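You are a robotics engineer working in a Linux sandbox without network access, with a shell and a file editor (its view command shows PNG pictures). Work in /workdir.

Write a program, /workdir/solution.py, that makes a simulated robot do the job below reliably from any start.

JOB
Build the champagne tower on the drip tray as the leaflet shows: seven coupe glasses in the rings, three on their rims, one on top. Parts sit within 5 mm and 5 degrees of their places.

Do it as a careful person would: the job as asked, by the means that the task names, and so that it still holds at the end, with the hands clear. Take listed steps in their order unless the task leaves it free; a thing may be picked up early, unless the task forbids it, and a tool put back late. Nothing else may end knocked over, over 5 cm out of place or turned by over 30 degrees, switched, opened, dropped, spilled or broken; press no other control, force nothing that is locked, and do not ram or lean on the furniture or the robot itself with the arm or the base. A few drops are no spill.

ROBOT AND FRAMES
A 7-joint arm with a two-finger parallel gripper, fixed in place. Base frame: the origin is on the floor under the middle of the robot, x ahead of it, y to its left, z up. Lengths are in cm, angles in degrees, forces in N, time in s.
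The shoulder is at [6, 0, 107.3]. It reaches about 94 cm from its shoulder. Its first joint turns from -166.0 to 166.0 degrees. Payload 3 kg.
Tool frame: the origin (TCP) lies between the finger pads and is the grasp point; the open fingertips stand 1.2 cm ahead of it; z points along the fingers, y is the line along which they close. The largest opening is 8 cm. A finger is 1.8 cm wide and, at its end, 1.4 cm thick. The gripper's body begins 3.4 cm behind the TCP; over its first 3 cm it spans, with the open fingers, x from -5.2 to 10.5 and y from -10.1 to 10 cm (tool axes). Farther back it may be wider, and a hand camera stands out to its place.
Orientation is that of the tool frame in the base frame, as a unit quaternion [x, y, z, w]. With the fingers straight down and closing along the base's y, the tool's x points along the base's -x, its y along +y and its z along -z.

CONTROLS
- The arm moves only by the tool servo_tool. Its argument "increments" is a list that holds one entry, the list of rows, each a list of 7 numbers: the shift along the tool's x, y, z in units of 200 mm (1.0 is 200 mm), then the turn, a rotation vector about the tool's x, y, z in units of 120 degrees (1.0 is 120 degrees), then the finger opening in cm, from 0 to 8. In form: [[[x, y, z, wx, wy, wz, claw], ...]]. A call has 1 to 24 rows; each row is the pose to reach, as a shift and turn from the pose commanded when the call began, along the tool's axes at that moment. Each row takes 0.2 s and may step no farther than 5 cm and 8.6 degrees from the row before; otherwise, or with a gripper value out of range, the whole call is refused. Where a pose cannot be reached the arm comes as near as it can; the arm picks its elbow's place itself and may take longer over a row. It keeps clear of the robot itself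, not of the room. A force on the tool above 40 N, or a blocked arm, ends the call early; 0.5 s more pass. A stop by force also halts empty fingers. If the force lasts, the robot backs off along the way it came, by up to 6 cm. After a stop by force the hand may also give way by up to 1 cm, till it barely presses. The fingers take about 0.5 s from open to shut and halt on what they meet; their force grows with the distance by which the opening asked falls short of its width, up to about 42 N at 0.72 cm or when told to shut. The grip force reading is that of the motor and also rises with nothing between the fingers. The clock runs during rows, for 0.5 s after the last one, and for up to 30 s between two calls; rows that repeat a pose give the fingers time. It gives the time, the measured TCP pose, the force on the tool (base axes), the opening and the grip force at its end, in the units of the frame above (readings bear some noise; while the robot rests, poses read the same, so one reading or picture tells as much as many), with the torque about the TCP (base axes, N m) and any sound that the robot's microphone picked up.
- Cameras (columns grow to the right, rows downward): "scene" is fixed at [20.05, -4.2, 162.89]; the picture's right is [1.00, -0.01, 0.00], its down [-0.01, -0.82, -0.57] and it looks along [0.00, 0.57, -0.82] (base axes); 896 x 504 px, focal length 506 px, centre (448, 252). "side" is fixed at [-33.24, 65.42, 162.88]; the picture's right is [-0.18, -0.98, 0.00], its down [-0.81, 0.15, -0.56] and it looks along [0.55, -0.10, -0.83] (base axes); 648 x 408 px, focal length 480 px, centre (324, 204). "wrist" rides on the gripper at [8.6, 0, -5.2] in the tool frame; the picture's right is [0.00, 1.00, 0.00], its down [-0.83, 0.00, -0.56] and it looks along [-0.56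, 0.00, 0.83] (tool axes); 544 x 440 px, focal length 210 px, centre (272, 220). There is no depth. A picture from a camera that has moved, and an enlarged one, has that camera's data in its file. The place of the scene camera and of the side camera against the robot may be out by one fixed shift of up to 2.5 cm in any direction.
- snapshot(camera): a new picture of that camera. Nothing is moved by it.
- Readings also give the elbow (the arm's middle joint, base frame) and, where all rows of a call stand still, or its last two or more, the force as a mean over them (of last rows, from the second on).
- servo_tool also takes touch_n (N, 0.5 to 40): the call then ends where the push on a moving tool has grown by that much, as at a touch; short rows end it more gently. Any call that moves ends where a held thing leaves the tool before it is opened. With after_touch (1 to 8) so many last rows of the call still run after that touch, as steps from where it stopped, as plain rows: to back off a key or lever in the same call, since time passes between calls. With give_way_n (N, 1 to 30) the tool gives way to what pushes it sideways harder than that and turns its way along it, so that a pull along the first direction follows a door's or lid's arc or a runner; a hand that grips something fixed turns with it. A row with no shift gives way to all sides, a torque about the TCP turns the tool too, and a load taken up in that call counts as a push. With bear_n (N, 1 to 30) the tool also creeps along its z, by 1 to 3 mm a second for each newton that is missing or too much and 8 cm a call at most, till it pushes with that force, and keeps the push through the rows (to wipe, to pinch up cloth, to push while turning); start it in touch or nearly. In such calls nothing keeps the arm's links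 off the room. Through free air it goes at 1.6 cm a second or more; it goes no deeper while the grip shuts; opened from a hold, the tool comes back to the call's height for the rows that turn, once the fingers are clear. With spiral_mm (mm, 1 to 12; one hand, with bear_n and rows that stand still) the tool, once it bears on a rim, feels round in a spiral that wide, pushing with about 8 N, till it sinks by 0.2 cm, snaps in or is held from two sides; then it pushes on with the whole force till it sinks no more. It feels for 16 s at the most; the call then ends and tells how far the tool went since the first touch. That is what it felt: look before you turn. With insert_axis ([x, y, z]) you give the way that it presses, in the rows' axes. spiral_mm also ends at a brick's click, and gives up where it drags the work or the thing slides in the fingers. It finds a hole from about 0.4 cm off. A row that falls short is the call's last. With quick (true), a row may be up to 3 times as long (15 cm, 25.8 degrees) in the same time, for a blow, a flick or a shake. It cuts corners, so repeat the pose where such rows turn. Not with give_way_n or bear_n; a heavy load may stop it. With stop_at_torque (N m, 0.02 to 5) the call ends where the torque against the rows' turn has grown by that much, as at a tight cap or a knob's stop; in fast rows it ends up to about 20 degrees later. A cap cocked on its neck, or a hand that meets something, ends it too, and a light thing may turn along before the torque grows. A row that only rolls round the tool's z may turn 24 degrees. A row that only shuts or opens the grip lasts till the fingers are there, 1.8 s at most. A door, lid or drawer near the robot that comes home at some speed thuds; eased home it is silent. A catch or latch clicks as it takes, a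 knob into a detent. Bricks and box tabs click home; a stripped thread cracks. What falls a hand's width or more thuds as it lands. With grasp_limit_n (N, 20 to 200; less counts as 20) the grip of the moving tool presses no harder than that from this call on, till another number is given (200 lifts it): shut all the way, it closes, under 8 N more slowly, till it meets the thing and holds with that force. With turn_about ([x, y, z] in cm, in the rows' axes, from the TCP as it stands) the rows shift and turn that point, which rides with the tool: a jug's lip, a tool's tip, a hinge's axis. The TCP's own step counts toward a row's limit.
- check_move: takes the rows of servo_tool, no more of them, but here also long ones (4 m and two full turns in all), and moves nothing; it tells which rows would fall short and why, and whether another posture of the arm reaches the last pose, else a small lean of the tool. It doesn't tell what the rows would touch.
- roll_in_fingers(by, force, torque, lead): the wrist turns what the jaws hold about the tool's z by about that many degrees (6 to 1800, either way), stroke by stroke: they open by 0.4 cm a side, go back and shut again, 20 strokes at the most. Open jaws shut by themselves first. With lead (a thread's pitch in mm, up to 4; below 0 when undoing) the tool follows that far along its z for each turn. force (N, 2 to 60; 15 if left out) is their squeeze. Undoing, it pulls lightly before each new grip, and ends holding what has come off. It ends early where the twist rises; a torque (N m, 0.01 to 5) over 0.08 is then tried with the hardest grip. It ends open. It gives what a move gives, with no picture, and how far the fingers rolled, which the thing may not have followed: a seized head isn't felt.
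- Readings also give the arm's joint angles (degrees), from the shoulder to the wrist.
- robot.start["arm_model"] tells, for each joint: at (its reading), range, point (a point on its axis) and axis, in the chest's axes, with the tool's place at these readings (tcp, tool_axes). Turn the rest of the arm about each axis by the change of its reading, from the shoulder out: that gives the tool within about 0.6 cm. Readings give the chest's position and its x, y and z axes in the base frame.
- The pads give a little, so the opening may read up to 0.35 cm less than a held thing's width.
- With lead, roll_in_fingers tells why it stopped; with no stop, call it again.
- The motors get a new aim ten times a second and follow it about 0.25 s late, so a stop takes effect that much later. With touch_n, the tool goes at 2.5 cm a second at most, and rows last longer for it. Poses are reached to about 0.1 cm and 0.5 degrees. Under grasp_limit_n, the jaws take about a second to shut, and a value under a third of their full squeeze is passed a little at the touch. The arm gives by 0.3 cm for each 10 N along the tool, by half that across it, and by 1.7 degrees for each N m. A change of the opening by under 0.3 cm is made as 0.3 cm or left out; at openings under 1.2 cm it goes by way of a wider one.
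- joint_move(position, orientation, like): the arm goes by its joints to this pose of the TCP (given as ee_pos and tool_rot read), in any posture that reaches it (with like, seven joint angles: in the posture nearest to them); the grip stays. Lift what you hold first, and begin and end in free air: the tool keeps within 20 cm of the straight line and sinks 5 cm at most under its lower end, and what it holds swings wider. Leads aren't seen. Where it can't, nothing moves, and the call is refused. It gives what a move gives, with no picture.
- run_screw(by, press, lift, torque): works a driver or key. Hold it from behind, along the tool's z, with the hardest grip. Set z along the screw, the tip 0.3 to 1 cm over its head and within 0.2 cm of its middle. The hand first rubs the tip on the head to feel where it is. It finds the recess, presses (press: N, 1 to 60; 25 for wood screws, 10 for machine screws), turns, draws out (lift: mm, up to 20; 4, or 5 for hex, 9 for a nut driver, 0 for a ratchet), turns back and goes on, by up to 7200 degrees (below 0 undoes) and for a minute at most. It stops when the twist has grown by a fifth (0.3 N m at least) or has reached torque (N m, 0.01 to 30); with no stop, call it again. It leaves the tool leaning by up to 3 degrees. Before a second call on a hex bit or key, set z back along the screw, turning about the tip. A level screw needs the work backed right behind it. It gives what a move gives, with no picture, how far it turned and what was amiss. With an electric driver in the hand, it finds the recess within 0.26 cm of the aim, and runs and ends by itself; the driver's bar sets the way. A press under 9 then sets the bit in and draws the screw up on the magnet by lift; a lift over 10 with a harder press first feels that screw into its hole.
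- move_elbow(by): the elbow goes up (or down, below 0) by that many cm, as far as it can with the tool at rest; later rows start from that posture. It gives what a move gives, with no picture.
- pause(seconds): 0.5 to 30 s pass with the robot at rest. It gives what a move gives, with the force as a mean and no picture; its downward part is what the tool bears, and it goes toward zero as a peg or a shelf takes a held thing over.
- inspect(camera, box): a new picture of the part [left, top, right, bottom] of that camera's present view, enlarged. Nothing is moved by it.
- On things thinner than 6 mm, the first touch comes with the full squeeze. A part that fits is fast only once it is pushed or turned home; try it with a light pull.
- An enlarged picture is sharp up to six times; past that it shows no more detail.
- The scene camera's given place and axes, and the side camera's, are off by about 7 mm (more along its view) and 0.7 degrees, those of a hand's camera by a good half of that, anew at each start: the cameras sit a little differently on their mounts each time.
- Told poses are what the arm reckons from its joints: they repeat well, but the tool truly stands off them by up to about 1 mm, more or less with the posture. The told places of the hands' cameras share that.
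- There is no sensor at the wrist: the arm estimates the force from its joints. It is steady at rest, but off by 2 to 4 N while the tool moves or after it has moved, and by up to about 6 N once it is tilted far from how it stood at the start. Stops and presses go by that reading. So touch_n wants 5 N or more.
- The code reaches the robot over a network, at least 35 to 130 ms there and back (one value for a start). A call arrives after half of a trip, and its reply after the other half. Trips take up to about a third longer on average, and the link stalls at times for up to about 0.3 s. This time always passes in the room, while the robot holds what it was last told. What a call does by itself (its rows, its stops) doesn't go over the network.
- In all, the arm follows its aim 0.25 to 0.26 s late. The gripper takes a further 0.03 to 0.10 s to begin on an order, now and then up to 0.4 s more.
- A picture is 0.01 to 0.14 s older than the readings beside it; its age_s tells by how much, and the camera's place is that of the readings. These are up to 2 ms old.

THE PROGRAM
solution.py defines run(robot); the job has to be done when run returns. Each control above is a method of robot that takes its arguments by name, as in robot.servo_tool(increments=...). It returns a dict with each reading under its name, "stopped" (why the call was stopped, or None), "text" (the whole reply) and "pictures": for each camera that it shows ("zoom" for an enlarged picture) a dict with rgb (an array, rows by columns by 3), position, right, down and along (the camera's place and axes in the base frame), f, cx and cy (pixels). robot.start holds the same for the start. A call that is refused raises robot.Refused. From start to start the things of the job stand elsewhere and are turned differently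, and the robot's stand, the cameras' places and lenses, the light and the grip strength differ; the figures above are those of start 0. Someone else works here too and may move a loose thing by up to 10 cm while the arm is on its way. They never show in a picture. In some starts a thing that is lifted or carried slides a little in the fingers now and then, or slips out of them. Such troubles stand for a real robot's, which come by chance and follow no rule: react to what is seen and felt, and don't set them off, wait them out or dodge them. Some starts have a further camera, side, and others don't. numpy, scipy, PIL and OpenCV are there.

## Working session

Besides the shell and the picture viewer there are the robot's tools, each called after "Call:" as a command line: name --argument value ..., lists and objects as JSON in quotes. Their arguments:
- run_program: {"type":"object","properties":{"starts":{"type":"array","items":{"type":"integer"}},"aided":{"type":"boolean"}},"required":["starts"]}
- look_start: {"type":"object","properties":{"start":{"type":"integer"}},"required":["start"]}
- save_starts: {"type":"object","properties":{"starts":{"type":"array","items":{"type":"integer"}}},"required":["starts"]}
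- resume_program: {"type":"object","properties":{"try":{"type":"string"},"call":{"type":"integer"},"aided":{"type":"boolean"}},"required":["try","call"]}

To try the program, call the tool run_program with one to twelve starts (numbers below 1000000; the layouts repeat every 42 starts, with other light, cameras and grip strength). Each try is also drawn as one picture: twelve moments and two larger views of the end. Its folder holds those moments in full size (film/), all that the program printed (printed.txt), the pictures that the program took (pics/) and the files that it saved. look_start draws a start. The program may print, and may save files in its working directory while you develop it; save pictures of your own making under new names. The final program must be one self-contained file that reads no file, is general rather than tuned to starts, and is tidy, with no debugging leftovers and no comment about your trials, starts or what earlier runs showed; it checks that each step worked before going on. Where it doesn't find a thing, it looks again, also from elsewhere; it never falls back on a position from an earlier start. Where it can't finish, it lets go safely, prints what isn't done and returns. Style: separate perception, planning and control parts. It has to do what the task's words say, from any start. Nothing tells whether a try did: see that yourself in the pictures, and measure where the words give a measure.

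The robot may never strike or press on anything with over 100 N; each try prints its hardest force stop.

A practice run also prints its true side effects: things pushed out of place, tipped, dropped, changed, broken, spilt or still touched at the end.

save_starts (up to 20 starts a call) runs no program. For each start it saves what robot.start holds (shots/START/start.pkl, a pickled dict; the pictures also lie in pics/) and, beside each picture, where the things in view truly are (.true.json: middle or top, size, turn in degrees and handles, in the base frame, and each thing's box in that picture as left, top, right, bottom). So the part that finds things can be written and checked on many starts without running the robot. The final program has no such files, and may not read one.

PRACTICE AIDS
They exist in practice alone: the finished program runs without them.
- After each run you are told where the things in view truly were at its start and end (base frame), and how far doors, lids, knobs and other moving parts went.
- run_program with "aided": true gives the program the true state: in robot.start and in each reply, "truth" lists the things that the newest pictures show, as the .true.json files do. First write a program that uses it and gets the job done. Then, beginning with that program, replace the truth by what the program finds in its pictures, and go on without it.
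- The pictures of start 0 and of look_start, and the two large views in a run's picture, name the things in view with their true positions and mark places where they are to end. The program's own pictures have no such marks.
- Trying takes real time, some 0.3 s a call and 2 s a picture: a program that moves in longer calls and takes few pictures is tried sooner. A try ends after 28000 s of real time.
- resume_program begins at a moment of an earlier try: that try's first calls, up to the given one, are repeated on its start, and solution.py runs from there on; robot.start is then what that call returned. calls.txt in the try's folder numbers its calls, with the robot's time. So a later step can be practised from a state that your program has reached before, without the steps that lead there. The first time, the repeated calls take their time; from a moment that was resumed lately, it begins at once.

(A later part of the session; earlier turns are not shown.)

```bash
cd /workdir; cat src/2_poses.py src/3a_kin.py src/3b_plan.py
```

```text
# ---------------------------------------------------------------------------------------------
# Planning: poses and ways
# ---------------------------------------------------------------------------------------------

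def pointing_down(yaw):
    """Axes of the tool with the fingers straight down and the camera's side at this heading."""
    return np.column_stack([unit(yaw), unit(yaw - 90.0), -UP])


@dataclass(frozen=True, eq=False)
class Pose:
    place: np.ndarray
    axes: np.ndarray

    def shifted(self, shift):
        return Pose(self.place + shift, self.axes)

    def at_height(self, z):
        return Pose(np.array([*self.place[:2], z]), self.axes)


class Ways:
    """Ways that swing about the shoulder and never turn the wrist across its stop."""

    WRIST_STOP = 45.0       # heading of the camera's side against the arm that the wrist can't pass

    def __init__(self, shoulder):
        self.shoulder = shoulder

    def wrist_turn(self, yaw, swing):
        return (yaw - swing - self.WRIST_STOP) % 360 + self.WRIST_STOP

    def numbers(self, pose):
        """Heading and distance from the shoulder, height, wrist turn, and the tool's lean."""
        lean = turning(-UP, pose.axes[:, 2])
        yaw, swing = heading(lean.T @ pose.axes[:, 0]), heading(pose.place - self.shoulder)
        return np.array([swing, level_distance(pose.place, self.shoulder), pose.place[2], self.wrist_turn(yaw, swing),
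                         *turn_vector(pointing_down(yaw).T @ pose.axes)])

    def pose(self, numbers):
        swing, distance, z, wrist = numbers[:4]
        place = np.array([*(self.shoulder + distance * unit(swing))[:2], z])
        return Pose(place, pointing_down(swing + wrist) @ turn(numbers[4:]))

    def between(self, start, goal, shares):
        a, b = self.numbers(start), self.numbers(goal)
        return [self.pose(a + (b - a) * share) for share in shares]

    def steps(self, start, goal, shift, angle):
        """How many even steps of at most this shift and angle the way takes."""
        poses = self.between(start, goal, np.linspace(0, 1, 5))
        return 4 * max(max(np.linalg.norm(b.place - a.place) / shift,
                           np.linalg.norm(turn_vector(a.axes.T @ b.axes)) / angle) for a, b in zip(poses, poses[1:]))

    def sample(self, start, goal, shift, angle):
        count = max(1, int(np.ceil(self.steps(start, goal, shift, angle))))
        return self.between(start, goal, np.arange(1, count + 1) / count)



class Kinematics:
    """The arm's joints for many poses at once."""

    SPARE = np.array([4.0, 6.0, 6.0, 3.5, 10.0, 8.0, 12.0])     # kept from the joints' ends
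    LEAST_BEND = 35.0

    def __init__(self, start):
        model = start["arm_model"]
        chest, origin = np.array(start["chest axes"], float).T, np.array(start["chest position"], float)
        self.home = np.array(model["at"], float)
        self.points = origin + np.array(model["point"]) @ chest.T
        self.axes = np.array(model["axis"]) @ chest.T
        self.axes /= np.linalg.norm(self.axes, axis=1, keepdims=True)
        self.tool = Pose(origin + chest @ model["tcp"], chest @ np.array(model["tool_axes"]).T)
        self.low, self.high = np.array(model["range"], float).T + [self.SPARE, -self.SPARE]
        self.low[3] = self.LEAST_BEND
        self.shoulder = self.points[0]
        self.ways = Ways(self.shoulder)

    def forward(self, joints):
        """Points and axes of the joints, and place and axes of the tool."""
        rotation, shift = np.tile(np.eye(3), (len(joints), 1, 1)), np.zeros((len(joints), 3))
        points, axes = [], []
        for point, axis, angle in zip(self.points, self.axes, (joints - self.home).T):
            points.append(rotation @ point + shift)
            axes.append(rotation @ axis)
            rotation = rotation @ turn(angle[:, None] * axis)
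            shift = points[-1] - rotation @ point
        return np.stack(points, 1), np.stack(axes, 1), rotation @ self.tool.place + shift, rotation @ self.tool.axes

    def inverse(self, poses):
        """Joint angles with the elbow up, and whether they reach each pose with some travel to spare."""
        places, axes = np.array([pose.place for pose in poses]), np.array([pose.axes for pose in poses])
        swing = heading(places - self.shoulder)
        wrist = self.ways.wrist_turn(heading(axes[:, :, 1]) + 90.0, swing)
        joints = np.tile([0.0, 15.0, 0.0, 115.0, 0.0, 55.0, 0.0], (len(places), 1))
        joints[:, 0], joints[:, 6] = swing, 180.0 - wrist
        moving = [0, 1, 3, 4, 5, 6]
        for _ in range(12):
            points, spins, place, tool_axes = self.forward(joints)
            twist = np.radians(turn_vector(axes @ tool_axes.transpose(0, 2, 1)))
            miss = np.hstack([places - place, 20 * twist])
            slopes = np.dstack([np.cross(spins, place[:, None] - points), 20 * spins])[:, moving]
            step = np.degrees(np.linalg.solve(slopes @ slopes.transpose(0, 2, 1) + 2 * np.eye(6),
                                              slopes @ miss[..., None])[..., 0])
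            joints[:, moving] += step / np.maximum(1.0, np.abs(step).max(1, keepdims=True) / 25)
        inside = np.all((joints > self.low) & (joints < self.high), 1)
        return joints, inside & (np.linalg.norm(miss, axis=1) < 0.2)


# ---------------------------------------------------------------------------------------------
# Planning: grips, clearances and transfers
# ---------------------------------------------------------------------------------------------

@dataclass(frozen=True)
class Grip:
    """A hold from above: across the bowl (side 0), or with the bowl's wall between the fingers."""
    side: int
    lean: float             # of the tool, about the line along which the fingers close

    @property
    def opening(self):
        return 2.4 if self.side else 8.0

    @property
    def closing(self):
        return 0.0 if self.side else 6.0

    @property
    def cost(self):
        return 0.4 * abs(self.side) + 0.006 * abs(self.lean) + 0.02 * max(0.0, abs(self.lean) - 35.0)

    def holds(self, width):
        return 0.08 < width < 0.8 if self.side else 6.6 < width < 7.5

    def pose(self, glass, yaw):
        """The yaw counts as if the glass stood upright.

        A tool that leans far stays short of the glass's middle, which keeps the palm off the rim.
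        """
        flat, short = pointing_down(yaw), np.clip((abs(self.lean) - 30.0) / 35.0, 0.0, 0.75)
        place = (GLASS_HEIGHT - (0.5 if self.side else 0.8)) * UP + self.side * WALL_RADIUS * flat[:, 1]
        place = place + short * (UP - np.sign(self.lean) * flat[:, 0])
        axes = flat @ turn([self.side * WALL_FLARE, 0.0, 0.0]) @ turn([0.0, self.lean, 0.0])
        return Pose(glass.foot + glass.axes @ place, glass.axes @ axes)

    def hover(self, pose):
        """The pose from which the fingers slide down into this one. Their tips are clear of the rim there."""
        closing = pose.axes[:, 1] * (self.side == 0)
        return pose.shifted(4.5 * (UP - closing[2] * closing))


GRIPS = [Grip(0, lean) for lean in (0, 12, -12, 24, 35, 44, 52)] + [Grip(1, 0), Grip(-1, 0)]
RIGHTING_GRIPS = [Grip(0, lean) for lean in (-35, -45, -52, -58, 50, 57, 65, 75)]
YAWS = np.arange(0.0, 360.0, 5.0)


@dataclass(frozen=True, eq=False)
class Transfer:
    source: Glass
    target: Glass
    grip: Grip
    pick_yaw: float
    place_yaw: float

    @property
    def pick_pose(self):
        return self.grip.pose(self.source, self.pick_yaw)

    @property
    def place_pose(self):
        return self.grip.pose(self.target, self.place_yaw)


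@dataclass(frozen=True, eq=False)
class Held:
    """A glass in the fingers, as it was at one pose of the tool."""
    glass: Glass
    pose: Pose

    def at(self, pose):
        rotation = pose.axes @ self.pose.axes.T
        return Glass(pose.place + rotation @ (self.glass.foot - self.pose.place), rotation @ self.glass.axis)


def box_points(low, high):
    """Points on the faces of a box."""
    ticks = [np.linspace(a, b, int((b - a) / 2.2) + 2) for a, b in zip(low, high)]
    points = np.stack(np.meshgrid(*ticks), -1).reshape(-1, 3)
    return points[np.any((points == low) | (points == high), 1)]


def finger_points(opening):
    return np.array([[x, side * (opening / 2 + share * thickness), z] for x in (-0.9, 0.0, 0.9) for side in (-1, 1)
                     for share in (0, 1) for z, thickness in ((1.2, 1.4), (-0.8, 1.8), (-3.0, 2.5))])


def glass_gap(points, feet):
    """The distance of points from the nearest glass."""
    gap = np.full(points.shape[:-1], 99.0)
    for foot in feet:
        out, above = level_distance(points, foot) - GLASS_RADIUS, points[..., 2] - foot[2] - GLASS_HEIGHT
        gap = np.minimum(gap, np.hypot(np.maximum(out, 0), np.maximum(above, 0)) + np.minimum(np.maximum(out, above), 0))
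    return gap


class Space:
    """Rates poses by how clear the arm stays: below 0 is too close, 1 is at ease."""

    HAND = np.vstack([box_points((-2.3, -10.3, -10.0), (2.3, 10.3, -3.4)),
                      box_points((-5.2, -3.3, -10.0), (10.5, 3.3, -3.4))])
    BASE_RADIUS = 9.0

    def __init__(self, kinematics, tray, room):
        self.kinematics = kinematics
        grid = plane(tray.centre, ROOM_HALF, 1.0)
        self.origin = grid[0, 0]
        base = level_distance(grid, kinematics.shoulder)[..., None] < self.BASE_RADIUS
        base = base & (tray.centre[2] + np.arange(ROOM_HEIGHT) < kinematics.shoulder[2] + self.BASE_RADIUS)
        self.gaps = ndimage.distance_transform_edt(~(room | base)) - 0.5

    def room_gap(self, points):
        return ndimage.map_coordinates(self.gaps, np.moveaxis(points - self.origin, -1, 0), order=1, mode="nearest")

    def arm_balls(self, joints):
        """Balls that cover the wrist and the forearm: middles and radii."""
        points, axes, _, tool_axes = self.kinematics.forward(joints)
        elbow, wrist, flange = points[:, 3], points[:, 4], points[:, 6]
        balls = [(flange - length * tool_axes[:, :, 2], 5.0) for length in (3, 8, 13)]
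        balls += [(wrist + length * axes[:, 5], 5.5) for length in (-1.5, 3.5)]
        balls += [(wrist + share * (elbow - wrist) + aside * axes[:, 5], 6.0)
                  for share, aside in ((0.15, 4.0), (0.3, 3.0), (0.45, 0.0), (0.6, 0.0), (0.8, 0.0), (1.0, 0.0))]
        return np.stack([middle for middle, _ in balls], 1), np.array([radius for _, radius in balls])

    def ease(self, poses, opening, feet, load=None):
        """The load is what the hand carries, as points in the tool's frame."""
        joints, reached = self.kinematics.inverse(poses)
        ease = np.full(len(poses), -9.0)
        if not reached.any():
            return ease
        _, _, places, axes = self.kinematics.forward(joints[reached])
        parts = [(finger_points(opening), 0.6), (self.HAND, 0.8)] + ([] if load is None else [(load, 1.5)])
        parts = [(places[:, None] + points @ axes.transpose(0, 2, 1), 0.0, least) for points, least in parts]
        parts.append((*self.arm_balls(joints[reached]), 1.5))
        ease[reached] = np.min([np.minimum(glass_gap(points, feet) - radii - least,
                                           (self.room_gap(points) - radii - 0.3) / 3.7).min(1)
                                for points, radii, least in parts], 0)
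        return np.minimum(ease, np.clip((joints[:, 3] - Kinematics.LEAST_BEND) / 20.0, 0.0, 1.0))


def seating(pose, glass, target):
    """The pose that stands the glass, held so at the given pose, upright on the target."""
    righting = glass.axes.T if glass.tilt > 1.5 else np.eye(3)
    return Pose(target + righting @ (pose.place - glass.foot), righting @ pose.axes)


def overhead_pose(kinematics, point):
    """A pose from which the hand camera looks straight down from the point, or from as near it as it gets."""
    swing, wanted = heading(point - kinematics.shoulder), level_distance(point, kinematics.shoulder) - 4.0
    poses = [kinematics.ways.pose(np.array([swing, distance, point[2], 350.0, 0.0, 35.0, 0.0]))
             for distance in sorted(np.arange(20.0, 90.0, 2.0), key=lambda distance: abs(distance - wanted))]
    joints, reached = kinematics.inverse(poses)
    return poses[np.argmax(reached & (joints[:, 1] > -60) & (joints[:, 3] > 56))]


class Planner:
    """Chooses the order of the places, and for each one a glass, a grip and a way."""

    def __init__(self, space, tray, leaflet, shunned):
        """Poses near the shunned ones, at which something went wrong, are the last to be chosen."""
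        self.space, self.tray, self.leaflet, self.shunned = space, tray, leaflet, shunned
        self.ways = space.kinematics.ways

    def slots(self):
        """The tower's places in the leaflet's order. The outer rings end where the hand has most room."""
        centre, *outer = self.tray.rings() + TRAY_FLOOR * UP
        last = np.argmin([self.costs(Glass(ring), [centre, *outer]).min() + 0.01 * ring @ unit(self.leaflet.yaw)
                          for ring in outer])
        front = self.leaflet.yaw + 180.0
        front += wrap(self.tray.yaw + 30.0 - front, 60.0)
        second = centre + GLASS_HEIGHT * UP + RING_PITCH / np.sqrt(3) * unit(front + np.array([120.0, 240.0, 0.0]))
        return [centre, *outer[last + 1:], *outer[:last + 1], *second, centre + 2 * GLASS_HEIGHT * UP]

    def wrist_turns(self, glass):
        return self.ways.wrist_turn(YAWS, heading(glass.top - self.ways.shoulder))

    def costs(self, glass, feet, grips=GRIPS):
        """What it costs to hold a glass that is so placed, for each grip and yaw; infinite where it can't be done."""
        rows, off_middle = [], np.abs(self.wrist_turns(glass) - Ways.WRIST_STOP - 180.0)
        for grip in grips:
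            poses = [grip.pose(glass, yaw) for yaw in YAWS]
            ease = self.space.ease(poses, grip.opening, without(feet, glass.foot))
            cost = grip.cost + (1 - ease) ** 2 + 0.1 * (1 - ease) / np.maximum(ease, 0.01)
            for bad in self.shunned:
                if np.linalg.norm(bad.place - poses[0].place) < 2 * GLASS_RADIUS:
                    twists = turn_vector(bad.axes.T @ np.array([pose.axes for pose in poses]))
                    cost += np.clip(1.5 - np.linalg.norm(twists, axis=1) / 40.0, 0.0, None)
            if glass.fallen:
                roll = np.abs(wrap(YAWS - heading(glass.axis) - 180.0 * (grip.lean < 0)))
                cost = np.where(roll < 21.0, cost + 0.02 * roll, np.inf)
            rows.append(np.where((ease > 0) & (off_middle < 162.0), cost + 0.001 * off_middle, np.inf))
        return np.array(rows)

    def route(self, start, goal, opening, feet, heights, load=None):
        """The upper corners of the first roomy way that rises, swings over and sinks, or else of the roomiest."""
        best, enough = (0.0, None), min(0.35, 0.8 * self.space.ease([start, goal], opening, []).min())
        for z in heights[heights >= goal.place[2]]:
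            up, over = start.at_height(z), goal.at_height(z)
            shafts = self.ways.sample(start, up, 3.0, 10.0) + self.ways.sample(goal, over, 3.0, 10.0)
            ease = min(self.space.ease(shafts, opening, []).min() + 0.1,
                       self.space.ease([up, *self.ways.sample(up, over, 2.0, 8.0)], opening, feet, load).min())
            if ease > best[0]:
                best = (ease, (up, over))
            if ease > max(enough, 0.0):
                break
        return best[1]

    def empty_route(self, start, goal, feet):
        heights = self.tray.centre[2] + np.array([34.0, 38.0, 30.0, 26.0, 22.0, 18.0, 15.0])
        return self.route(start, goal, 8.0, feet, heights)

    def loaded_route(self, start, goal, grip, glass, feet):
        """The lowest clear way for the glass that the hand holds at the start."""
        outline = np.vstack([circle(glass.foot + height * glass.axis, radius, glass.axis, 12)
                             for height, radius in ((0.0, FOOT_RADIUS), (0.0, 1.0), (6.0, 3.3), (GLASS_HEIGHT, GLASS_RADIUS))])
        heights = max(start.place[2], goal.place[2]) + np.arange(3.0, 34.0, 2.0)
        return self.route(start, goal, grip.opening, feet, heights, (outline - start.place) @ start.axes)

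    def best_transfer(self, sources, targets, feet, grips=GRIPS):
        """The cheapest transfer between (glass, costs) pairs that has a clear way, or None."""
        choices = []
        for source, pick_costs in sources:
            for target, place_costs in targets:
                twist = np.abs(self.wrist_turns(source)[:, None] - self.wrist_turns(target))
                total = pick_costs[:, :, None] + place_costs[:, None, :] + 0.002 * twist
                for grip, costs in zip(grips, total):
                    i, j = np.unravel_index(costs.argmin(), costs.shape)
                    if np.isfinite(costs[i, j]):
                        choices.append((costs[i, j], Transfer(source, target, grip, YAWS[i], YAWS[j])))
        for _, choice in sorted(choices, key=lambda pair: pair[0])[:12]:
            others = without(feet, choice.source.foot)
            if self.loaded_route(choice.pick_pose, choice.place_pose, choice.grip, choice.source, others):
                return choice
        return None

    def free_spots(self, spots, feet, grips=GRIPS):
        """Those of the spots on the table at which a glass is easily fetched later, as (glass, costs) pairs."""
        return [(glass, self.costs(glass, feet, grips)) for glass in map(Glass, spots)
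                if glass_gap(glass.foot, feet) > GLASS_RADIUS + 1.0 and not self.is_awkward(glass)]

    def righting(self, glass, feet, spots):
        """A transfer that stands a fallen glass on a free spot, or None."""
        costs = self.costs(glass, feet, RIGHTING_GRIPS)
        if np.isinf(costs).all():
            return None
        return self.best_transfer([(glass, costs)], self.free_spots(spots, feet, RIGHTING_GRIPS), feet, RIGHTING_GRIPS)

    def next_transfer(self, slot, loose, fallen, built, spots):
        """Fallen and awkward glasses go first, while the tower is low: to the slot, or to a free spot on the table.

        While they can't be taken, the glasses near them go first.
        """
        for glass in fallen:
            others = stand_ins([other for other in fallen if other is not glass], self.tray)
            if transfer := self.righting(glass, loose + built + others, spots):
                return transfer
        feet = loose + built + stand_ins(fallen, self.tray)
        sources = [(glass, self.costs(glass, feet)) for glass in map(Glass, loose)]
        direct = [(Glass(slot), self.costs(Glass(slot), feet))]
        astray = [(glass, costs) for glass, costs in sources if np.linalg.norm(glass.foot - slot) < GLASS_RADIUS]
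        if astray:
            return self.best_transfer(astray, direct, feet)
        awkward = [(glass, costs) for glass, costs in sources if self.is_awkward(glass)]
        waiting = [glass.top for glass in fallen] + [glass.top for glass, _ in awkward]
        blocking = [(glass, costs + 0.04 * min((level_distance(glass.foot, top) for top in waiting), default=0.0))
                    for glass, costs in sources]
        return (self.best_transfer(awkward, direct, feet)
                or awkward and self.best_transfer(awkward, self.free_spots(spots, feet), feet)
                or self.best_transfer(blocking, direct, feet))

    def is_awkward(self, glass):
        """Whether the upright hand is ill at ease at this glass, whichever way it turns."""
        return self.costs(glass, [], GRIPS[:1]).min() > 0.45
```

```bash
cd /workdir; cat src/4_control.py src/5_job.py
```

```text
# ---------------------------------------------------------------------------------------------
# Control
# ---------------------------------------------------------------------------------------------

class Arm:
    """Moves the tool through poses and keeps track of the pose that is commanded."""

    ROWS = 24
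    GRIP_FORCE = 22.0
    TOUCH_FORCE = 6.0

    def __init__(self, robot, kinematics):
        self.robot, self.kinematics, self.ways = robot, kinematics, kinematics.ways
        self.reading = robot.start
        self.aim = self.pose
        self.opening = 8.0

    @property
    def pose(self):
        return Pose(np.array(self.reading["ee_pos"], float), Rotation.from_quat(self.reading["tool_rot"]).as_matrix())

    @property
    def width(self):
        return float(self.reading["grip_width"])

    def rows(self, poses):
        return [[[*map(float, self.aim.axes.T @ (pose.place - self.aim.place) / 20.0),
                  *map(float, turn_vector(self.aim.axes.T @ pose.axes) / 120.0), float(self.opening)]
                 for pose in poses]]

    def send(self, poses, **options):
        """One call. Tells whether it ran to its end."""
        self.reading = self.robot.servo_tool(increments=self.rows(poses), **options)
        pose, goal = self.pose, poses[-1]
        miss, twist = pose.place - goal.place, turn_vector(goal.axes.T @ pose.axes)
        arrived = not self.reading["stopped"] and np.linalg.norm(miss) < 1.0 and np.linalg.norm(twist) < 4.0
        self.aim = Pose(goal.place + 0.3 * miss, goal.axes @ turn(0.3 * twist)) if arrived else pose
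        if "left the tool" in (self.reading["stopped"] or ""):
            raise Slip
        return arrived

    def eased(self, start, goal, speed):
        """Runs of rows from start to goal, each of which begins and ends gently."""
        steps = self.ways.steps(start, goal, 4.5 * speed, 7.8 * speed)
        parts = int(steps // (self.ROWS - 3)) + 1
        count = int(np.ceil(steps / parts + 1.6)) if steps > 0.3 else 1
        pace = np.minimum(1.0, 0.4 * np.minimum(np.arange(count, 0, -1), np.arange(1, count + 1)))
        return [self.ways.between(start, goal, (part + np.cumsum(pace) / pace.sum()) / parts) for part in range(parts)]

    def move(self, *goals, speed=1.0):
        """Go through the goals in free air."""
        calls = [[]]
        for start, goal in zip((self.aim, *goals), goals):
            for run in self.eased(start, goal, speed):
                if len(calls[-1]) + len(run) > self.ROWS:
                    calls.append([])
                calls[-1] += run
        if len(calls[-1]) < self.ROWS:
            calls[-1].append(goals[-1])
        way = [self.aim]
        for call in calls:
            way += call
            if not self.send(call):
                reason = self.reading["stopped"] or "out of reach"
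                self.back_off(way)
                raise Trouble(f"the arm stopped on its way ({reason})")

    def back_off(self, way):
        """Return a little along a way that was cut short."""
        reached = np.argmin([self.ways.steps(self.aim, pose, 4.5, 7.8) for pose in way])
        self.send(self.ways.sample(self.aim, way[max(0, reached - 2)], 1.0, 3.0)[:self.ROWS])

    def can_reach(self, goal):
        """Whether the way to the goal is clear of the robot's own frame."""
        way = self.ways.between(self.aim, goal, np.arange(1, 13) / 12)
        return "every row is in reach" in self.robot.check_move(increments=self.rows(way))["text"]

    def rise_to(self, z):
        """Go straight up to this height, or as far as the arm gets."""
        poses = [self.aim.at_height(height) for height in np.arange(z, self.aim.place[2], -2.0)]
        if poses and (reached := self.kinematics.inverse(poses)[1]).any():
            self.move(poses[reached.argmax()], speed=0.7)

    def feel(self, goal, step):
        """Go slowly to the goal and stop at a touch. Tells whether the goal was reached."""
        count = int(np.clip(np.ceil(np.linalg.norm(goal.place - self.aim.place) / step), 1, self.ROWS))
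        return self.send(self.ways.between(self.aim, goal, np.arange(1, count + 1) / count),
                         touch_n=self.TOUCH_FORCE)

    def set_fingers(self, opening):
        self.opening = opening
        self.send([self.aim] * 3, grasp_limit_n=self.GRIP_FORCE)

    def raise_elbow(self):
        """Return to the posture that the plans count on. The tool has to be in free air."""
        (joints,), (reached,) = self.kinematics.inverse([self.aim])
        planned, present = self.kinematics.forward(np.array([joints, self.reading["joint angles"]]))[0]
        elbow_drift, wrist_drift = np.linalg.norm(planned - present, axis=1)[3:5]
        if reached and (elbow_drift > 8.0 or wrist_drift > 1.2):
            try:
                self.reading = self.robot.joint_move(
                    position=self.aim.place.tolist(), like=joints.tolist(),
                    orientation=Rotation.from_matrix(self.aim.axes).as_quat().tolist())
            except self.robot.Refused:
                self.reading = self.robot.move_elbow(by=20.0)
            self.aim = self.pose


class Surveyor:
    """Takes the hand camera round to find the tray, the leaflet, the glasses and the free room."""

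    LOWEST = 38.0           # over the table, for ways that count on nothing but TALLEST
    TRAY_VIEWS = [(34, 95, 0), (19, 140, 18), (19, 220, -18), (34, 265, 0), (34, 350, 0)]   # height, wrist, lean
    CLOSE_VIEWS = (110.0, 220.0, 330.0)     # wrist
    TABLE_VIEWS = [(-15, 8, 38), (-34, 12, 38), (-54, -2, 38), (-34, -16, 38), (-36, -26, 58), (-46, -4, 58),
                   (-30, 16, 58), (0, 12, 58), (-12, -10, 58), (0, -32, 58), (16, -10, 58), (32, 16, 58),
                   (44, -4, 58), (36, -26, 58), (32, -16, 38), (34, 12, 38), (15, 8, 38)]     # right, back, height

    def __init__(self, robot, arm):
        self.robot, self.arm = robot, arm
        self.shoulder = arm.kinematics.shoulder
        self.mount = np.zeros(6)

    def look(self):
        return View(self.robot.snapshot(camera="wrist")["pictures"]["wrist"], self.mount)

    def look_from(self, pose):
        self.arm.move(pose)
        self.arm.raise_elbow()
        return self.look()

    def over(self, point, height, wrist, lean):
        return Pose(point + height * UP, pointing_down(heading(point - self.shoulder) + wrist) @ turn([0.0, lean, 0.0]))

    def tray_guesses(self):
        """Rough places of the tray: from the fixed cameras, then from a sweep of the hand camera."""
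        heights = self.shoulder[2] + np.arange(-46.0, -15.0, 3.0)
        for camera in sorted(set(self.robot.start["pictures"]) - {"wrist"}):
            view = View(self.robot.snapshot(camera=camera)["pictures"][camera])
            yield spot_tray(view, self.shoulder, 90.0, heights)
        self.arm.rise_to(self.shoulder[2] + 15.0)
        for swing in heading(self.arm.aim.place - self.shoulder) + np.array([0.0, -35.0, 35.0]):
            view = self.look_from(self.over(self.shoulder + 45.0 * unit(swing), 15.0, 180.0, 0.0))
            yield spot_tray(view, self.shoulder, 90.0, heights)

    def study_tray(self):
        """Find the tray and calibrate the hand camera on it: (tray, views)."""
        for score, rough in self.tray_guesses():
            if score < 0.35:
                continue
            self.arm.rise_to(rough[2] + 40.0)
            views = [self.look_from(self.over(rough, 40.0, 180.0, 0.0))]
            tray = find_tray(views[0], rough, 15.0, rough[2] + np.arange(-8.0, 9.0, 2.0))
            if tray is None:
                continue
            views += [self.look_from(self.over(tray.centre, *view)) for view in self.TRAY_VIEWS]
            guesses = [find_tray(view, tray.centre, 18.0, tray.centre[2] + np.arange(-2.0, 3.0, 2.0)) or tray
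                       for view in views]
            tray, mount, support = fit_tray(views, guesses, self.mount)
            if support > 0.7:
                self.mount = mount
                return tray, views
        raise Trouble("the drip tray was not found")

    def study_table(self, tray, yaw, offset):
        """Views from above. Where the robot's own frame is in the way, the view is taken from lower down."""
        views = []
        for right, back, height in self.TABLE_VIEWS:
            point = tray.centre + right * unit(yaw - 90.0) + back * unit(yaw)
            poses = (overhead_pose(self.arm.kinematics, point + z * UP)
                     for z in (max(height + offset, self.LOWEST), self.LOWEST))
            pose = next(filter(self.arm.can_reach, poses), None)
            if pose is not None:
                with suppress(Trouble):
                    views.append(self.look_from(pose))
        return views

    def study(self, point, outline):
        """Enlarged views of the outline, with the hand over this point of the table or as near to it as it gets."""
        swing, distance = heading(point - self.shoulder), np.clip(level_distance(point, self.shoulder), 28.0, 68.0)
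        point, views = np.array([*(self.shoulder + distance * unit(swing))[:2], point[2]]), []
        self.arm.rise_to(point[2] + self.LOWEST)
        for wrist in self.CLOSE_VIEWS:
            box = self.look_from(self.over(point, self.LOWEST, wrist, 0.0)).box(outline, 4)
            views.append(View(self.robot.inspect(camera="wrist", box=box)["pictures"]["zoom"], self.mount))
        return views

    def study_tower(self, tray):
        return self.study(tray.centre, np.array([circle(tray.centre + tier * GLASS_HEIGHT * UP, radius)
                                                 for tier, radius in enumerate((TRAY_RADIUS + 2.0, 13.0, 9.5, 5.0))]))

    def study_fallen(self, tray, rough):
        return self.study(np.array([*rough.top[:2], tray.centre[2]]), circle(rough.top, 2.5 * GLASS_RADIUS))


class Builder:
    """Builds the tower glass by glass and checks each step."""

    GLASSES = 11
    FULL_TIERS = (7, 10, 11)
    STEPS = 14              # for one place of the tower, at the most
    SETBACKS = 5
    WELL_PLACED = (0.3, 2.0)    # shift and tilt
    PASSABLE = (0.42, 3.5)

    def __init__(self, robot):
        self.arm = Arm(robot, Kinematics(robot.start))
        self.surveyor = Surveyor(robot, self.arm)
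        self.tray = self.planner = None
        self.slots, self.loose, self.fallen, self.spots, self.shunned = [], [], [], [], []
        self.built = {}     # feet, by the index of their slot
        self.attempts = Counter()
        self.transfer = self.held = None

    @property
    def feet(self):
        return self.loose + list(self.built.values()) + stand_ins(self.fallen, self.tray)

    @property
    def missing(self):
        return self.GLASSES - len(self.built) - len(self.loose) - len(self.fallen)

    def survey(self):
        """Find the tray, the leaflet, the glasses and the free room."""
        self.tray, views = self.surveyor.study_tray()
        leaflet = find_leaflet(views, self.tray, table_colour(views, self.tray))
        self.take_stock(leaflet.yaw if leaflet else heading(self.tray.centre - self.arm.ways.shoulder), views)

    def take_stock(self, yaw, views):
        """Find the loose glasses and the free room, with a second round if something is missing."""
        kinematics, astray = self.arm.kinematics, self.check_tower() if self.slots else []
        for offset in (0.0, -4.0):
            views = views + self.surveyor.study_table(self.tray, yaw, offset)
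            colour = table_colour(views, self.tray)
            self.loose = find_glasses(views, self.tray, self.tray.centre, 60.0, 0.28) + astray
            self.find_fallen(views, colour)
            leaflet = find_leaflet(views, self.tray, colour)
            if leaflet and self.missing <= 0:
                break
        if leaflet is None:
            raise Trouble("the leaflet was not found")
        room = map_room(views, self.tray, leaflet, self.feet, colour)
        self.planner = Planner(Space(kinematics, self.tray, room), self.tray, leaflet, self.shunned)
        if not self.built:
            self.slots = self.planner.slots()

    def find_fallen(self, views, colour):
        """Seek the glasses that are missing among the things that lie on the table."""
        self.fallen = []
        for rough in spot_fallen(views, self.tray, self.loose, colour)[:3] if self.missing > 0 else []:
            with suppress(Trouble):
                if self.missing > 0 and (glass := see_fallen(self.surveyor.study_fallen(self.tray, rough), rough)):
                    self.fallen.append(glass)

    def check_tower(self):
        """See which glasses still stand in their places. Gives the others that are found in the tower."""
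        views = self.surveyor.study_tower(self.tray)
        if not any(map(self.tray_unmoved, views)):
            self.follow_tray()
            views = self.surveyor.study_tower(self.tray)
        built, astray = {}, []
        for index, slot in reversed(list(enumerate(self.slots))):
            foot = agreed_foot(views, slot, 1 if index in self.built else 2)
            if any(stands_on(upper, slot) for upper in [*built.values(), *astray]):
                built[index] = self.built.get(index, slot)
            elif foot is not None and index in self.built and level_distance(foot, self.built[index]) < 0.4:
                built[index] = self.built[index]
            elif foot is not None:
                astray.append(foot)
        self.built = built
        return astray

    def tray_unmoved(self, view):
        """Whether the view shows the tray's rings in their places, or the glasses that hide them."""
        fits = ((fit_standing(view, foot, 0.6), foot) for foot in self.built.values())
        return tray_in_place(view, self.tray) or any(
            support > 0.4 and level_distance(seen, foot) < 0.4 for (seen, support), foot in fits)

    def follow_tray(self):
        """Find a tray that has been moved, and move the tower's places with it."""
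        old = self.tray
        found = find_tray(self.surveyor.look(), old.centre, 20.0, old.centre[2:])
        if found is None:
            raise Trouble("the drip tray is gone")
        spin = wrap(found.yaw - old.yaw, 60.0)
        self.tray = Tray(found.centre, old.yaw + spin)
        self.slots = [found.centre + turn(spin * UP) @ (slot - old.centre) for slot in self.slots]
        self.built = {index: self.slots[index] for index in self.built}

    def go_over(self, pose):
        """Take the empty hand to a place high above the pose."""
        route = self.planner.empty_route(self.arm.aim, pose, self.feet)
        if route is None:
            raise Trouble("there is no clear way to the glass")
        self.arm.move(route[0])
        self.arm.opening = 8.0
        self.arm.move(route[1])
        self.arm.raise_elbow()

    def were_moved(self, view, foot):
        """Bring a glass and its neighbours up to date. Tells whether any of them was moved."""
        before, self.loose = self.loose, follow_glasses(view, self.loose, foot, self.tray)
        return self.loose is not before

    def approach(self):
        """Bring the open hand over the glass. Gives the glass, or None if things have been moved."""
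        arm, grip, source = self.arm, self.transfer.grip, self.transfer.source
        hover = grip.hover(self.transfer.pick_pose)
        self.go_over(hover)
        if self.were_moved(self.surveyor.look(), source.foot):
            return None
        above, arm.opening = arm.aim, grip.opening
        arm.move(hover, speed=0.7)
        view = self.surveyor.look()
        if self.were_moved(view, source.foot):
            return None
        glass = see_glass(view, source)
        if glass is None and not self.were_moved(self.surveyor.look_from(above), source.foot):
            raise Trouble("a glass is not where it was")
        return glass

    def pick(self, glass):
        arm, grip = self.arm, self.transfer.grip
        pose = grip.pose(glass if glass.fallen else Glass(glass.plumb_foot), self.transfer.pick_yaw)
        arm.move(grip.hover(pose), speed=0.7)
        if not arm.feel(pose, 0.4):
            raise Trouble("the fingers met something above the glass")
        arm.set_fingers(grip.closing)
        if not grip.holds(arm.width):
            raise Trouble("the fingers did not close on the glass")
        self.held = Held(glass, arm.pose)
        if off_tray(glass.foot, self.tray) and not glass.fallen:
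            self.spots = without(self.spots, glass.foot) + [glass.foot]

    def carry(self, target, *goals, speed):
        """Move with the glass and see how it sits in the fingers. Gives the pose that stands it on the target."""
        arm, grip = self.arm, self.transfer.grip
        arm.move(*goals, speed=speed)
        if not grip.holds(arm.width):
            raise Slip
        view = self.surveyor.look()
        glass, support = follow_held(view, self.held.at(arm.pose), arm.pose.axes[:, 1])
        if support < 0.4:
            raise Trouble("the glass can't be made out in the fingers")
        self.held = Held(glass, arm.pose)
        if not off_tray(target, self.tray) and not self.tray_unmoved(view):
            raise Trouble("the tray is not where it was")
        seat = seating(arm.pose, glass, target)
        if self.planner.space.ease([seat], grip.opening, self.feet)[0] < -0.3:
            raise Trouble("the glass sits too crooked in the fingers")
        return seat

    def place(self, target, yaw):
        """Stand the held glass on the target and see where it stands."""
        arm, grip = self.arm, self.transfer.grip
        route = self.planner.loaded_route(arm.aim, grip.pose(target, yaw), grip, self.held.at(arm.aim), self.feet)
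        if route is None:
            raise Trouble("there is no clear way for the glass")
        seat = self.carry(target.foot, *route, speed=0.5)
        arm.move(seat.at_height(arm.aim.place[2]), speed=0.3)
        for _ in range(3):
            seat = self.carry(target.foot, seat.shifted(2.0 * UP), speed=0.3)
            if self.touch_down(seat):
                break
        else:
            raise Trouble("the glass does not sit down in its place")
        arm.set_fingers(grip.opening)
        self.held = None
        arm.move(grip.hover(arm.aim), speed=0.3)
        glass = see_glass(self.surveyor.look(), target)
        if glass is None:
            raise Trouble("the glass does not stand where it was put")
        return glass

    def touch_down(self, seat):
        """Lower the glass till it stands. Tells whether that was at the right height."""
        arm = self.arm
        arm.move(seat.shifted(2.0 * UP), speed=0.3)
        return (arm.feel(seat.shifted(0.6 * UP), 0.3) and not arm.feel(seat.shifted(-0.4 * UP), 0.05)
                and abs(arm.pose.place[2] - seat.place[2]) < 0.22 and self.transfer.grip.holds(arm.width))

    def step(self, index):
        """One transfer towards this place of the tower."""
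        self.transfer = self.planner.next_transfer(self.slots[index], self.loose, self.fallen,
                                                   list(self.built.values()), self.spots)
        if self.transfer is None:
            raise Trouble("no glass can be brought to the next place")
        glass = self.approach()
        if glass is None:
            return
        self.loose = without(self.loose, self.transfer.source.foot)
        self.fallen = [other for other in self.fallen if other is not self.transfer.source]
        if not self.fits(glass, index):
            self.pick(glass)
            glass = self.place(self.transfer.target, self.transfer.place_yaw)
            self.attempts[index] += not off_tray(glass.foot, self.tray)
        self.transfer = None
        if self.fits(glass, index):
            self.built[index] = glass.plumb_foot
            self.confirm_tier()
        else:
            self.loose.append(glass.plumb_foot)

    def fits(self, glass, index):
        """Whether the glass stands well in this place. After several attempts more is let pass."""
        shift, tilt = self.WELL_PLACED if self.attempts[index] < 3 else self.PASSABLE
        return np.linalg.norm(glass.foot - self.slots[index]) < shift and glass.tilt < tilt

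    def confirm_tier(self):
        count = len(self.built)
        if count in self.FULL_TIERS:
            self.loose += self.check_tower()
            if len(self.built) < count:
                raise Trouble("the tower is not as it was built")

    def shun_transfer(self):
        """Keep later plans away from the pose at which the present transfer failed."""
        if self.transfer:
            self.shunned.append(self.transfer.place_pose if self.held else self.transfer.pick_pose)

    @property
    def holding(self):
        return self.held is not None and self.transfer.grip.holds(self.arm.width)

    def let_go(self):
        """Put a glass that is still held back where it came from, or else straight down, and take the hand up."""
        arm, transfer = self.arm, self.transfer
        if transfer is None:
            return
        with suppress(Trouble):
            if self.holding and not transfer.source.fallen:
                self.place(transfer.source, transfer.pick_yaw)
        with suppress(Trouble):
            if self.holding:
                arm.feel(arm.aim.at_height(self.tray.centre[2] + GLASS_HEIGHT - 2.0), 0.3)
        self.held = self.transfer = None
        arm.set_fingers(max(arm.opening, transfer.grip.opening))
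        with suppress(Trouble):
            arm.move(transfer.grip.hover(arm.aim), speed=0.3)
            arm.opening = 8.0
            arm.rise_to(self.tray.centre[2] + Surveyor.LOWEST)

    def build(self):
        self.survey()
        steps, setbacks = Counter(), Counter()
        while len(self.built) < self.GLASSES:
            index = min(set(range(self.GLASSES)) - set(self.built))
            steps[index] += 1
            if steps[index] > self.STEPS:
                raise Trouble("the glasses don't stay in their places")
            try:
                self.step(index)
            except Trouble as trouble:
                setbacks[index] += 1
                if setbacks[index] > self.SETBACKS:
                    raise
                if not isinstance(trouble, Slip):
                    self.shun_transfer()
                self.let_go()
                print(f"Looking round again: {trouble}.")
                self.take_stock(self.planner.leaflet.yaw, [])
        self.arm.rise_to(self.tray.centre[2] + Surveyor.LOWEST + 6.0)


def run(robot):
    builder = Builder(robot)
    try:
        builder.build()
    except (Trouble, robot.Refused) as trouble:
        with suppress(robot.Refused):
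            builder.let_go()
        print(f"Not done: {trouble}; {len(builder.built)} of {Builder.GLASSES} glasses stand in the tower.")
    else:
        print("The tower stands.")
```

```bash
cd /workdir; cat dev/hook.py dev/exp_tip.py dev/sum.py dev/load.py dev/t_right.py dev/ed.py; ls runs
```

```text
# ======== dev hook ========
import pickle as _pk, time as _tm, traceback as _tb
np.set_printoptions(precision=2,suppress=True,linewidth=250)
_LOG=[]; _OUT=open('dev.txt','w'); _S={'n':0,'truth':[]}
def _p(*a): print(f"[{_S['n']}]",*a,file=_OUT,flush=True)
class _Spy:
    def __init__(s,r): s._r=r; s.start=r.start; s.Refused=r.Refused
    def __getattr__(s,name):
        f=getattr(s._r,name)
        def g(**k):
            _S['n']+=1
            try: r=f(**k)
            except s._r.Refused as e: _p('REFUSED',name,e); raise
            if r.get('truth'): _S['truth']=r['truth']
            if 'ee_pos' in r: _S['r']=r
            _LOG.append((_S['n'],name,{a:b for a,b in k.items()},{a:b for a,b in r.items() if a!='pictures'}))
            if r.get('stopped') and 'as much as was asked' not in r['stopped']: _p('stop:',r['stopped'][:150],r.get('ee_pos'),r.get('wrist_force'),r.get('grip_width'))
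            if name in('joint_move','move_elbow'): _p(name,r['joint angles'])
            for l in r['text'].split('\n'):
                if any(w in l.lower() for w in('sound','heard','thud','short','microphone')): _p('check:' if name=='check_move' else 'text:',l[:200])
            return r
        return g
def _near(p):
    G=[t for t in _S['truth'] if t['name']=='coupe glass']
    if not G: return ''
    t=min(G,key=lambda t:np.linalg.norm(np.array(t['centre'])-p)); return f"err {p-np.array(t['centre'])} tilt {t['tilt']}"
def _wrap(cls,name,after):
    f=getattr(cls,name)
    def g(s,*a,**k):
        try: r=f(s,*a,**k)
        except Trouble as e: _p('TROUBLE in',name,e); raise
        after(s,r,*a); return r
    setattr(cls,name,g)
def _sv(s,r,*a):
    _p('tray',s.tray.centre,'%.1f'%s.tray.yaw,'mount',s.surveyor.mount,'leaflet',s.planner.leaflet.edge,s.planner.leaflet.yaw,len(s.loose),'loose',len(s.built),'built')
    _S['survey']=_S.get('survey') or dict(tray=(s.tray.centre,s.tray.yaw),mount=s.surveyor.mount,loose=list(s.loose),leaflet=(s.planner.leaflet.edge,s.planner.leaflet.yaw),heights=_S.get('H'),n=_S['n'])
_mh=map_room
def map_room(*a): R=_mh(*a); _S['H']=np.packbits(R); return R
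_wrap(Builder,'take_stock',_sv)
def _nt(s,T,slot,loose,fallen,built,*a):
    if T is None: return
    P=[T.pick_pose,T.place_pose]
    _p('PLAN',len(built),'slot' if T.target.foot is slot else 'RIGHT roll %.0f'%wrap(T.pick_yaw-heading(T.source.axis),180) if T.source.fallen else 'STAGE',T.grip,T.source.foot,'r%.0f'%level_distance(T.source.foot,s.ways.shoulder),'->',T.target.foot,'psi',np.array([s.ways.numbers(p)[3] for p in P]).round(),'ease',s.space.ease(P,T.grip.opening,without(loose+built,T.source.foot)))
_wrap(Planner,'next_transfer',_nt)
_ct=Surveyor.study_tower
def _st(s,tray): _S['tv']=_ct(s,tray); return _S['tv']
Surveyor.study_tower=_st
def _cht(s,r):
    _p('TOWER',sorted(s.built),'astray',r,'tray',[tray_in_place(v,s.tray) for v in _S['tv']])
    _p('   sup',' '.join('%d:'%i+'/'.join('%.0f'%(100*fit_standing(v,sl)[1]) for v in _S['tv']) for i,sl in enumerate(s.slots)))
    _p('   off',np.array([level_distance(f,s.slots[i]) for i,f in sorted(s.built.items())]))
_wrap(Builder,'check_tower',_cht)
_wrap(Builder,'approach',lambda s,r:_p('  see','MOVED' if r is None else f'{r.foot-s.transfer.source.foot} tilt {r.tilt:.1f} {_near(r.foot+4.4*r.axis)}'))
_wrap(Builder,'pick',lambda s,r,g:_p('  grip',s.arm.width,s.arm.reading['grasp_force'],s.arm.reading['joint angles']))
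_fg=follow_held
def follow_held(view,guess,h):
    g,sup=_fg(view,guess,h); _p('  held d',g.foot-guess.foot,'tilt %.1f sup %.2f'%(g.tilt,sup),_near(g.foot+4.4*g.axis),'w',_S['r']['grip_width']); return g,sup
_wrap(Builder,'place',lambda s,r,t,y:_p('  placed off',r.foot-t.foot,'%.1f'%r.tilt,'target',_near(t.foot+4.4*UP)))
_wrap(Builder,'touch_down',lambda s,r,seat:_p('  touch',r,'%.2f'%(s.arm.pose.place[2]-seat.place[2]),s.arm.reading['wrist_force']))
_fr=fit_rim
def fit_rim(v,g,*a): r=_fr(v,g,*a); _S.setdefault('fr',[]).append(round(r[1],2)); return r
_sf=see_fallen
def see_fallen(v,rough):
    _S['fr']=[]; g=_sf(v,rough); _p('FALLEN rough',rough.foot+4.4*rough.axis,_near(rough.foot+4.4*rough.axis),'->',g and f'tilt {g.tilt:.1f} {_near(g.foot+4.4*g.axis)}','sup',np.array(_S['fr'])); return g
_run=run
def run(robot):
    t=_tm.time()
    try: _run(_Spy(robot))
    except Exception: _p(_tb.format_exc()); raise
    finally:
        _p('real %.0f s'%(_tm.time()-t)); _pk.dump(dict(log=_LOG,survey=_S.get('survey'),start={a:b for a,b in robot.start.items() if a!='pictures'}),open('log.pkl','wb'))

# ======== experiment: lay glasses down on purpose, then let the program stand them up ========
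def _tip(b,rng):
    P=b.planner; C=[]
    for f in b.loose:
        for yaw in np.arange(0,360,15.):
            d=-unit(yaw); land=f+8*d; others=without(b.feet,f); pivot=f+2.92*d
            room=min(P.space.room_gap(np.array([land+8*UP,land+4*d+8*UP])).min(), glass_gap(land+4*UP,others), glass_gap(land+3*d+4*UP,others), level_distance(land,b.tray.centre)-13)
            if room<4 or (land+4*d-b.tray.centre)@unit(P.leaflet.yaw)<-17: continue
            p=Grip(0,-12).pose(Glass(f),yaw); poses=[]
            for a in (0,12,24,36,44):
                R=turn(a*np.cross(UP,d)); poses.append(Pose(pivot+0.1*UP*(a>0)+R@(p.place-pivot),R@p.axes))
            if P.space.ease(poses,8.,others).min()>0.15: C.append((room,f,yaw,poses))
    room,f,yaw,poses=C[rng.integers(len(C))]; _p('TIP',room,f,yaw)
    b.go_over(poses[0].shifted(4.5*UP)); b.arm.move(poses[0].shifted(4.5*UP),speed=0.7); b.arm.move(poses[0],speed=0.3)
    b.arm.set_fingers(6.); b.spots=without(b.spots,f)+[f]
    try: b.arm.move(*poses[1:],speed=0.4)
    except Trouble as e: _p(e)
    b.arm.set_fingers(8.)
    b.arm.move(b.arm.aim.shifted(8*UP),speed=0.3)
    b.arm.rise_to(f[2]+38)
    b.take_stock(P.leaflet.yaw,[])
_step=Builder.step; _rng=np.random.default_rng(SEED); _tipped=set()
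def _st2(s,index):
    if index in TIPS and index not in _tipped and not s.fallen:
        _tipped.add(index); _tip(s,_rng)
    return _step(s,index)
Builder.step=_st2
"""short account of runs: python dev/sum.py 012"""
import sys,glob,re,pickle,numpy as np
np.set_printoptions(precision=2,suppress=True)
for d in sorted(glob.glob(f'/workdir/runs/{sys.argv[1]}_*'),key=lambda d:int(d.split('start')[1])):
    try: T=open(d+'/dev.txt').read().split('\n')
    except: print(d,'no log'); continue
    vec=lambda l,k:np.array(re.search(k+r' \[([^\]]*)\]',l).group(1).split(),float)
    off=[np.linalg.norm(vec(l,'placed off')) for l in T if 'placed off' in l]
    err=[np.linalg.norm(vec(l,'err')[:2]) for l in T if 'placed off' in l and 'err' in l]
    tz=[float(l.split()[3]) for l in T if '  touch' in l]
    print(d.split('/')[-1],open(d+'/printed.txt').read().strip().split('\n')[-1][:90],'| off %.2f true %.2f touch %.2f..%.2f'%(max(off,default=0),max(err,default=0),min(tz,default=0),max(tz,default=0)),T[-2])
    for l in T:
        odd=any(w in l for w in('TROUBLE','MOVED','STAGE','RIGHT','FALLEN','stop:','text:','Error','touch False'))
        if '  held' in l: odd=np.linalg.norm(vec(l,'held d'))>0.25 or float(l.split('sup ')[1][:4])<0.5
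        if 'placed off' in l: odd=np.linalg.norm(vec(l,'placed off'))>0.2
        if odd: print('    ',l[:190])
import json,glob,cv2,pickle,numpy as np
def pic(f):
    d=json.load(open(f[:-4]+'.json')); d=dict(d); d['rgb']=cv2.imread(f)[...,::-1].copy(); return d
def pics(run,cam='wrist'): return sorted(glob.glob(f'/workdir/runs/{run}/pics/*_{cam}.png'),key=lambda f:int(f.split('/')[-1].split('_')[0]))
def log(run): return pickle.load(open(f'/workdir/runs/{run}/log.pkl','rb'))

def looks(run):
    """(call number, picture file, reply) of the wrist snapshots"""
    L=log(run); E=[(n,r) for n,name,k,r in L['log'] if name=='snapshot' and k['camera']=='wrist']; F=pics(run)[1:]
    assert len(E)==len(F),(len(E),len(F))
    return [(n,f,r) for (n,r),f in zip(E,F)]
def survey_views(run):
    from lib import View
    S=log(run)['survey']; return [View(pic(f),S['mount']) for n,f,r in looks(run) if n<=S['n']]
import sys; sys.path.insert(0,'/workdir/dev')
from load import *
import lib; from lib import *
from collections import Counter
rng=np.random.default_rng(0); C=Counter(); G=Counter()
for run in sys.argv[2:]:
    L=log(run); S=L['survey']; tray=Tray(*S['tray']); kin=Kinematics(L['start'])
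    room=np.unpackbits(S['heights'])[:141*141*70].reshape(141,141,70).astype(bool)
    P=Planner(Space(kin,tray,room),tray,Leaflet(*S['leaflet']),[]); slots=P.slots(); loose=S['loose']
    for k in range(12):
        i=rng.integers(11); ph=rng.uniform(0,360); t=np.radians(85.3); ax=np.sin(t)*unit(ph)+np.cos(t)*UP
        g=Glass(loose[i]+rng.uniform(2,5)*unit(ph+rng.normal()*25)+2.91*UP,ax); pts=np.array([g.foot,g.top,g.foot+6*ax])
        if level_distance(pts,tray.centre).min()<15.5 or P.space.room_gap(pts*[1,1,0]+[0,0,82]).min()<3.5 or ((pts-tray.centre)@unit(P.leaflet.yaw)).min()<-23: continue
        nb=rng.integers(0,11); order=[j for j in rng.permutation(11) if j!=i]
        # best case: the others have gone into the tower; as early as its neighbours are gone
        rest=sorted([loose[j] for j in order[nb:]],key=lambda f:level_distance(f,g.top)); spots=[loose[j] for j in order[:nb]]+[loose[i]]
        T=None
        while True:
            if glass_gap(pts,rest).min()>1: T=P.righting(g,rest+slots[:nb],spots)
            if T or not rest: break
            spots.append(rest.pop(0)); nb+=1
        if T: C['ok']+=1; G[T.grip.lean]+=1
        else:
            c=P.costs(g,slots[:10],RIGHTING_GRIPS); c0=P.costs(g,[],RIGHTING_GRIPS)
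            why='place' if np.isfinite(c).any() else 'tower' if np.isfinite(c0).any() else 'room/reach'; C[why]+=1
            d=g.top-P.leaflet.edge; y=P.leaflet.yaw
            Q=Planner(Space(kin,tray,room&(np.arange(70)<1)),tray,P.leaflet,[]); c1=Q.costs(g,[],RIGHTING_GRIPS)
            print(why,run[4:],'r %.0f'%level_distance(g.top,kin.shoulder),'rel %.0f'%((ph-heading(g.top-kin.shoulder))%360),'along %.0f back %.0f'%(d@unit(y-90),d@unit(y)),'tray %.0f'%level_distance(g.top,tray.centre),'gap %.0f'%P.space.room_gap(np.array([[*g.top[:2],90.]]))[0],'leans',[G_.lean for G_,x in zip(RIGHTING_GRIPS,c) if np.isfinite(x).any()],'empty room',[G_.lean for G_,x in zip(RIGHTING_GRIPS,c1) if np.isfinite(x).any()] if why!='place' else '')
print(C,G)
def edit(p,pairs):
    s=open(p).read()
    for a,b in pairs:
        assert s.count(a)==1,(p,a,s.count(a))
        s=s.replace(a,b)
    open(p,'w').write(s)
002_start1
004_start4
005_start4
006_start4
007_start4
008_start15
008_start27
008_start3
008_start7
009_start0
009_start20
009_start24
009_start4
009_start6
009_start8
010_start0
010_start4
011_start0
011_start4
012_start0
012_start20
012_start4
012_start6
013_start0
013_start3
013_start4
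013_start6
014_start15
014_start24
014_start27
014_start3
014_start32
014_start37
014_start6
014_start9
015_start27
015_start9
016_start27
016_start9
017_start43
017_start44
017_start47
017_start49
017_start50
017_start52
017_start53
017_start54
017_start55
017_start56
017_start58
017_start59
018_start53
018_start9
```

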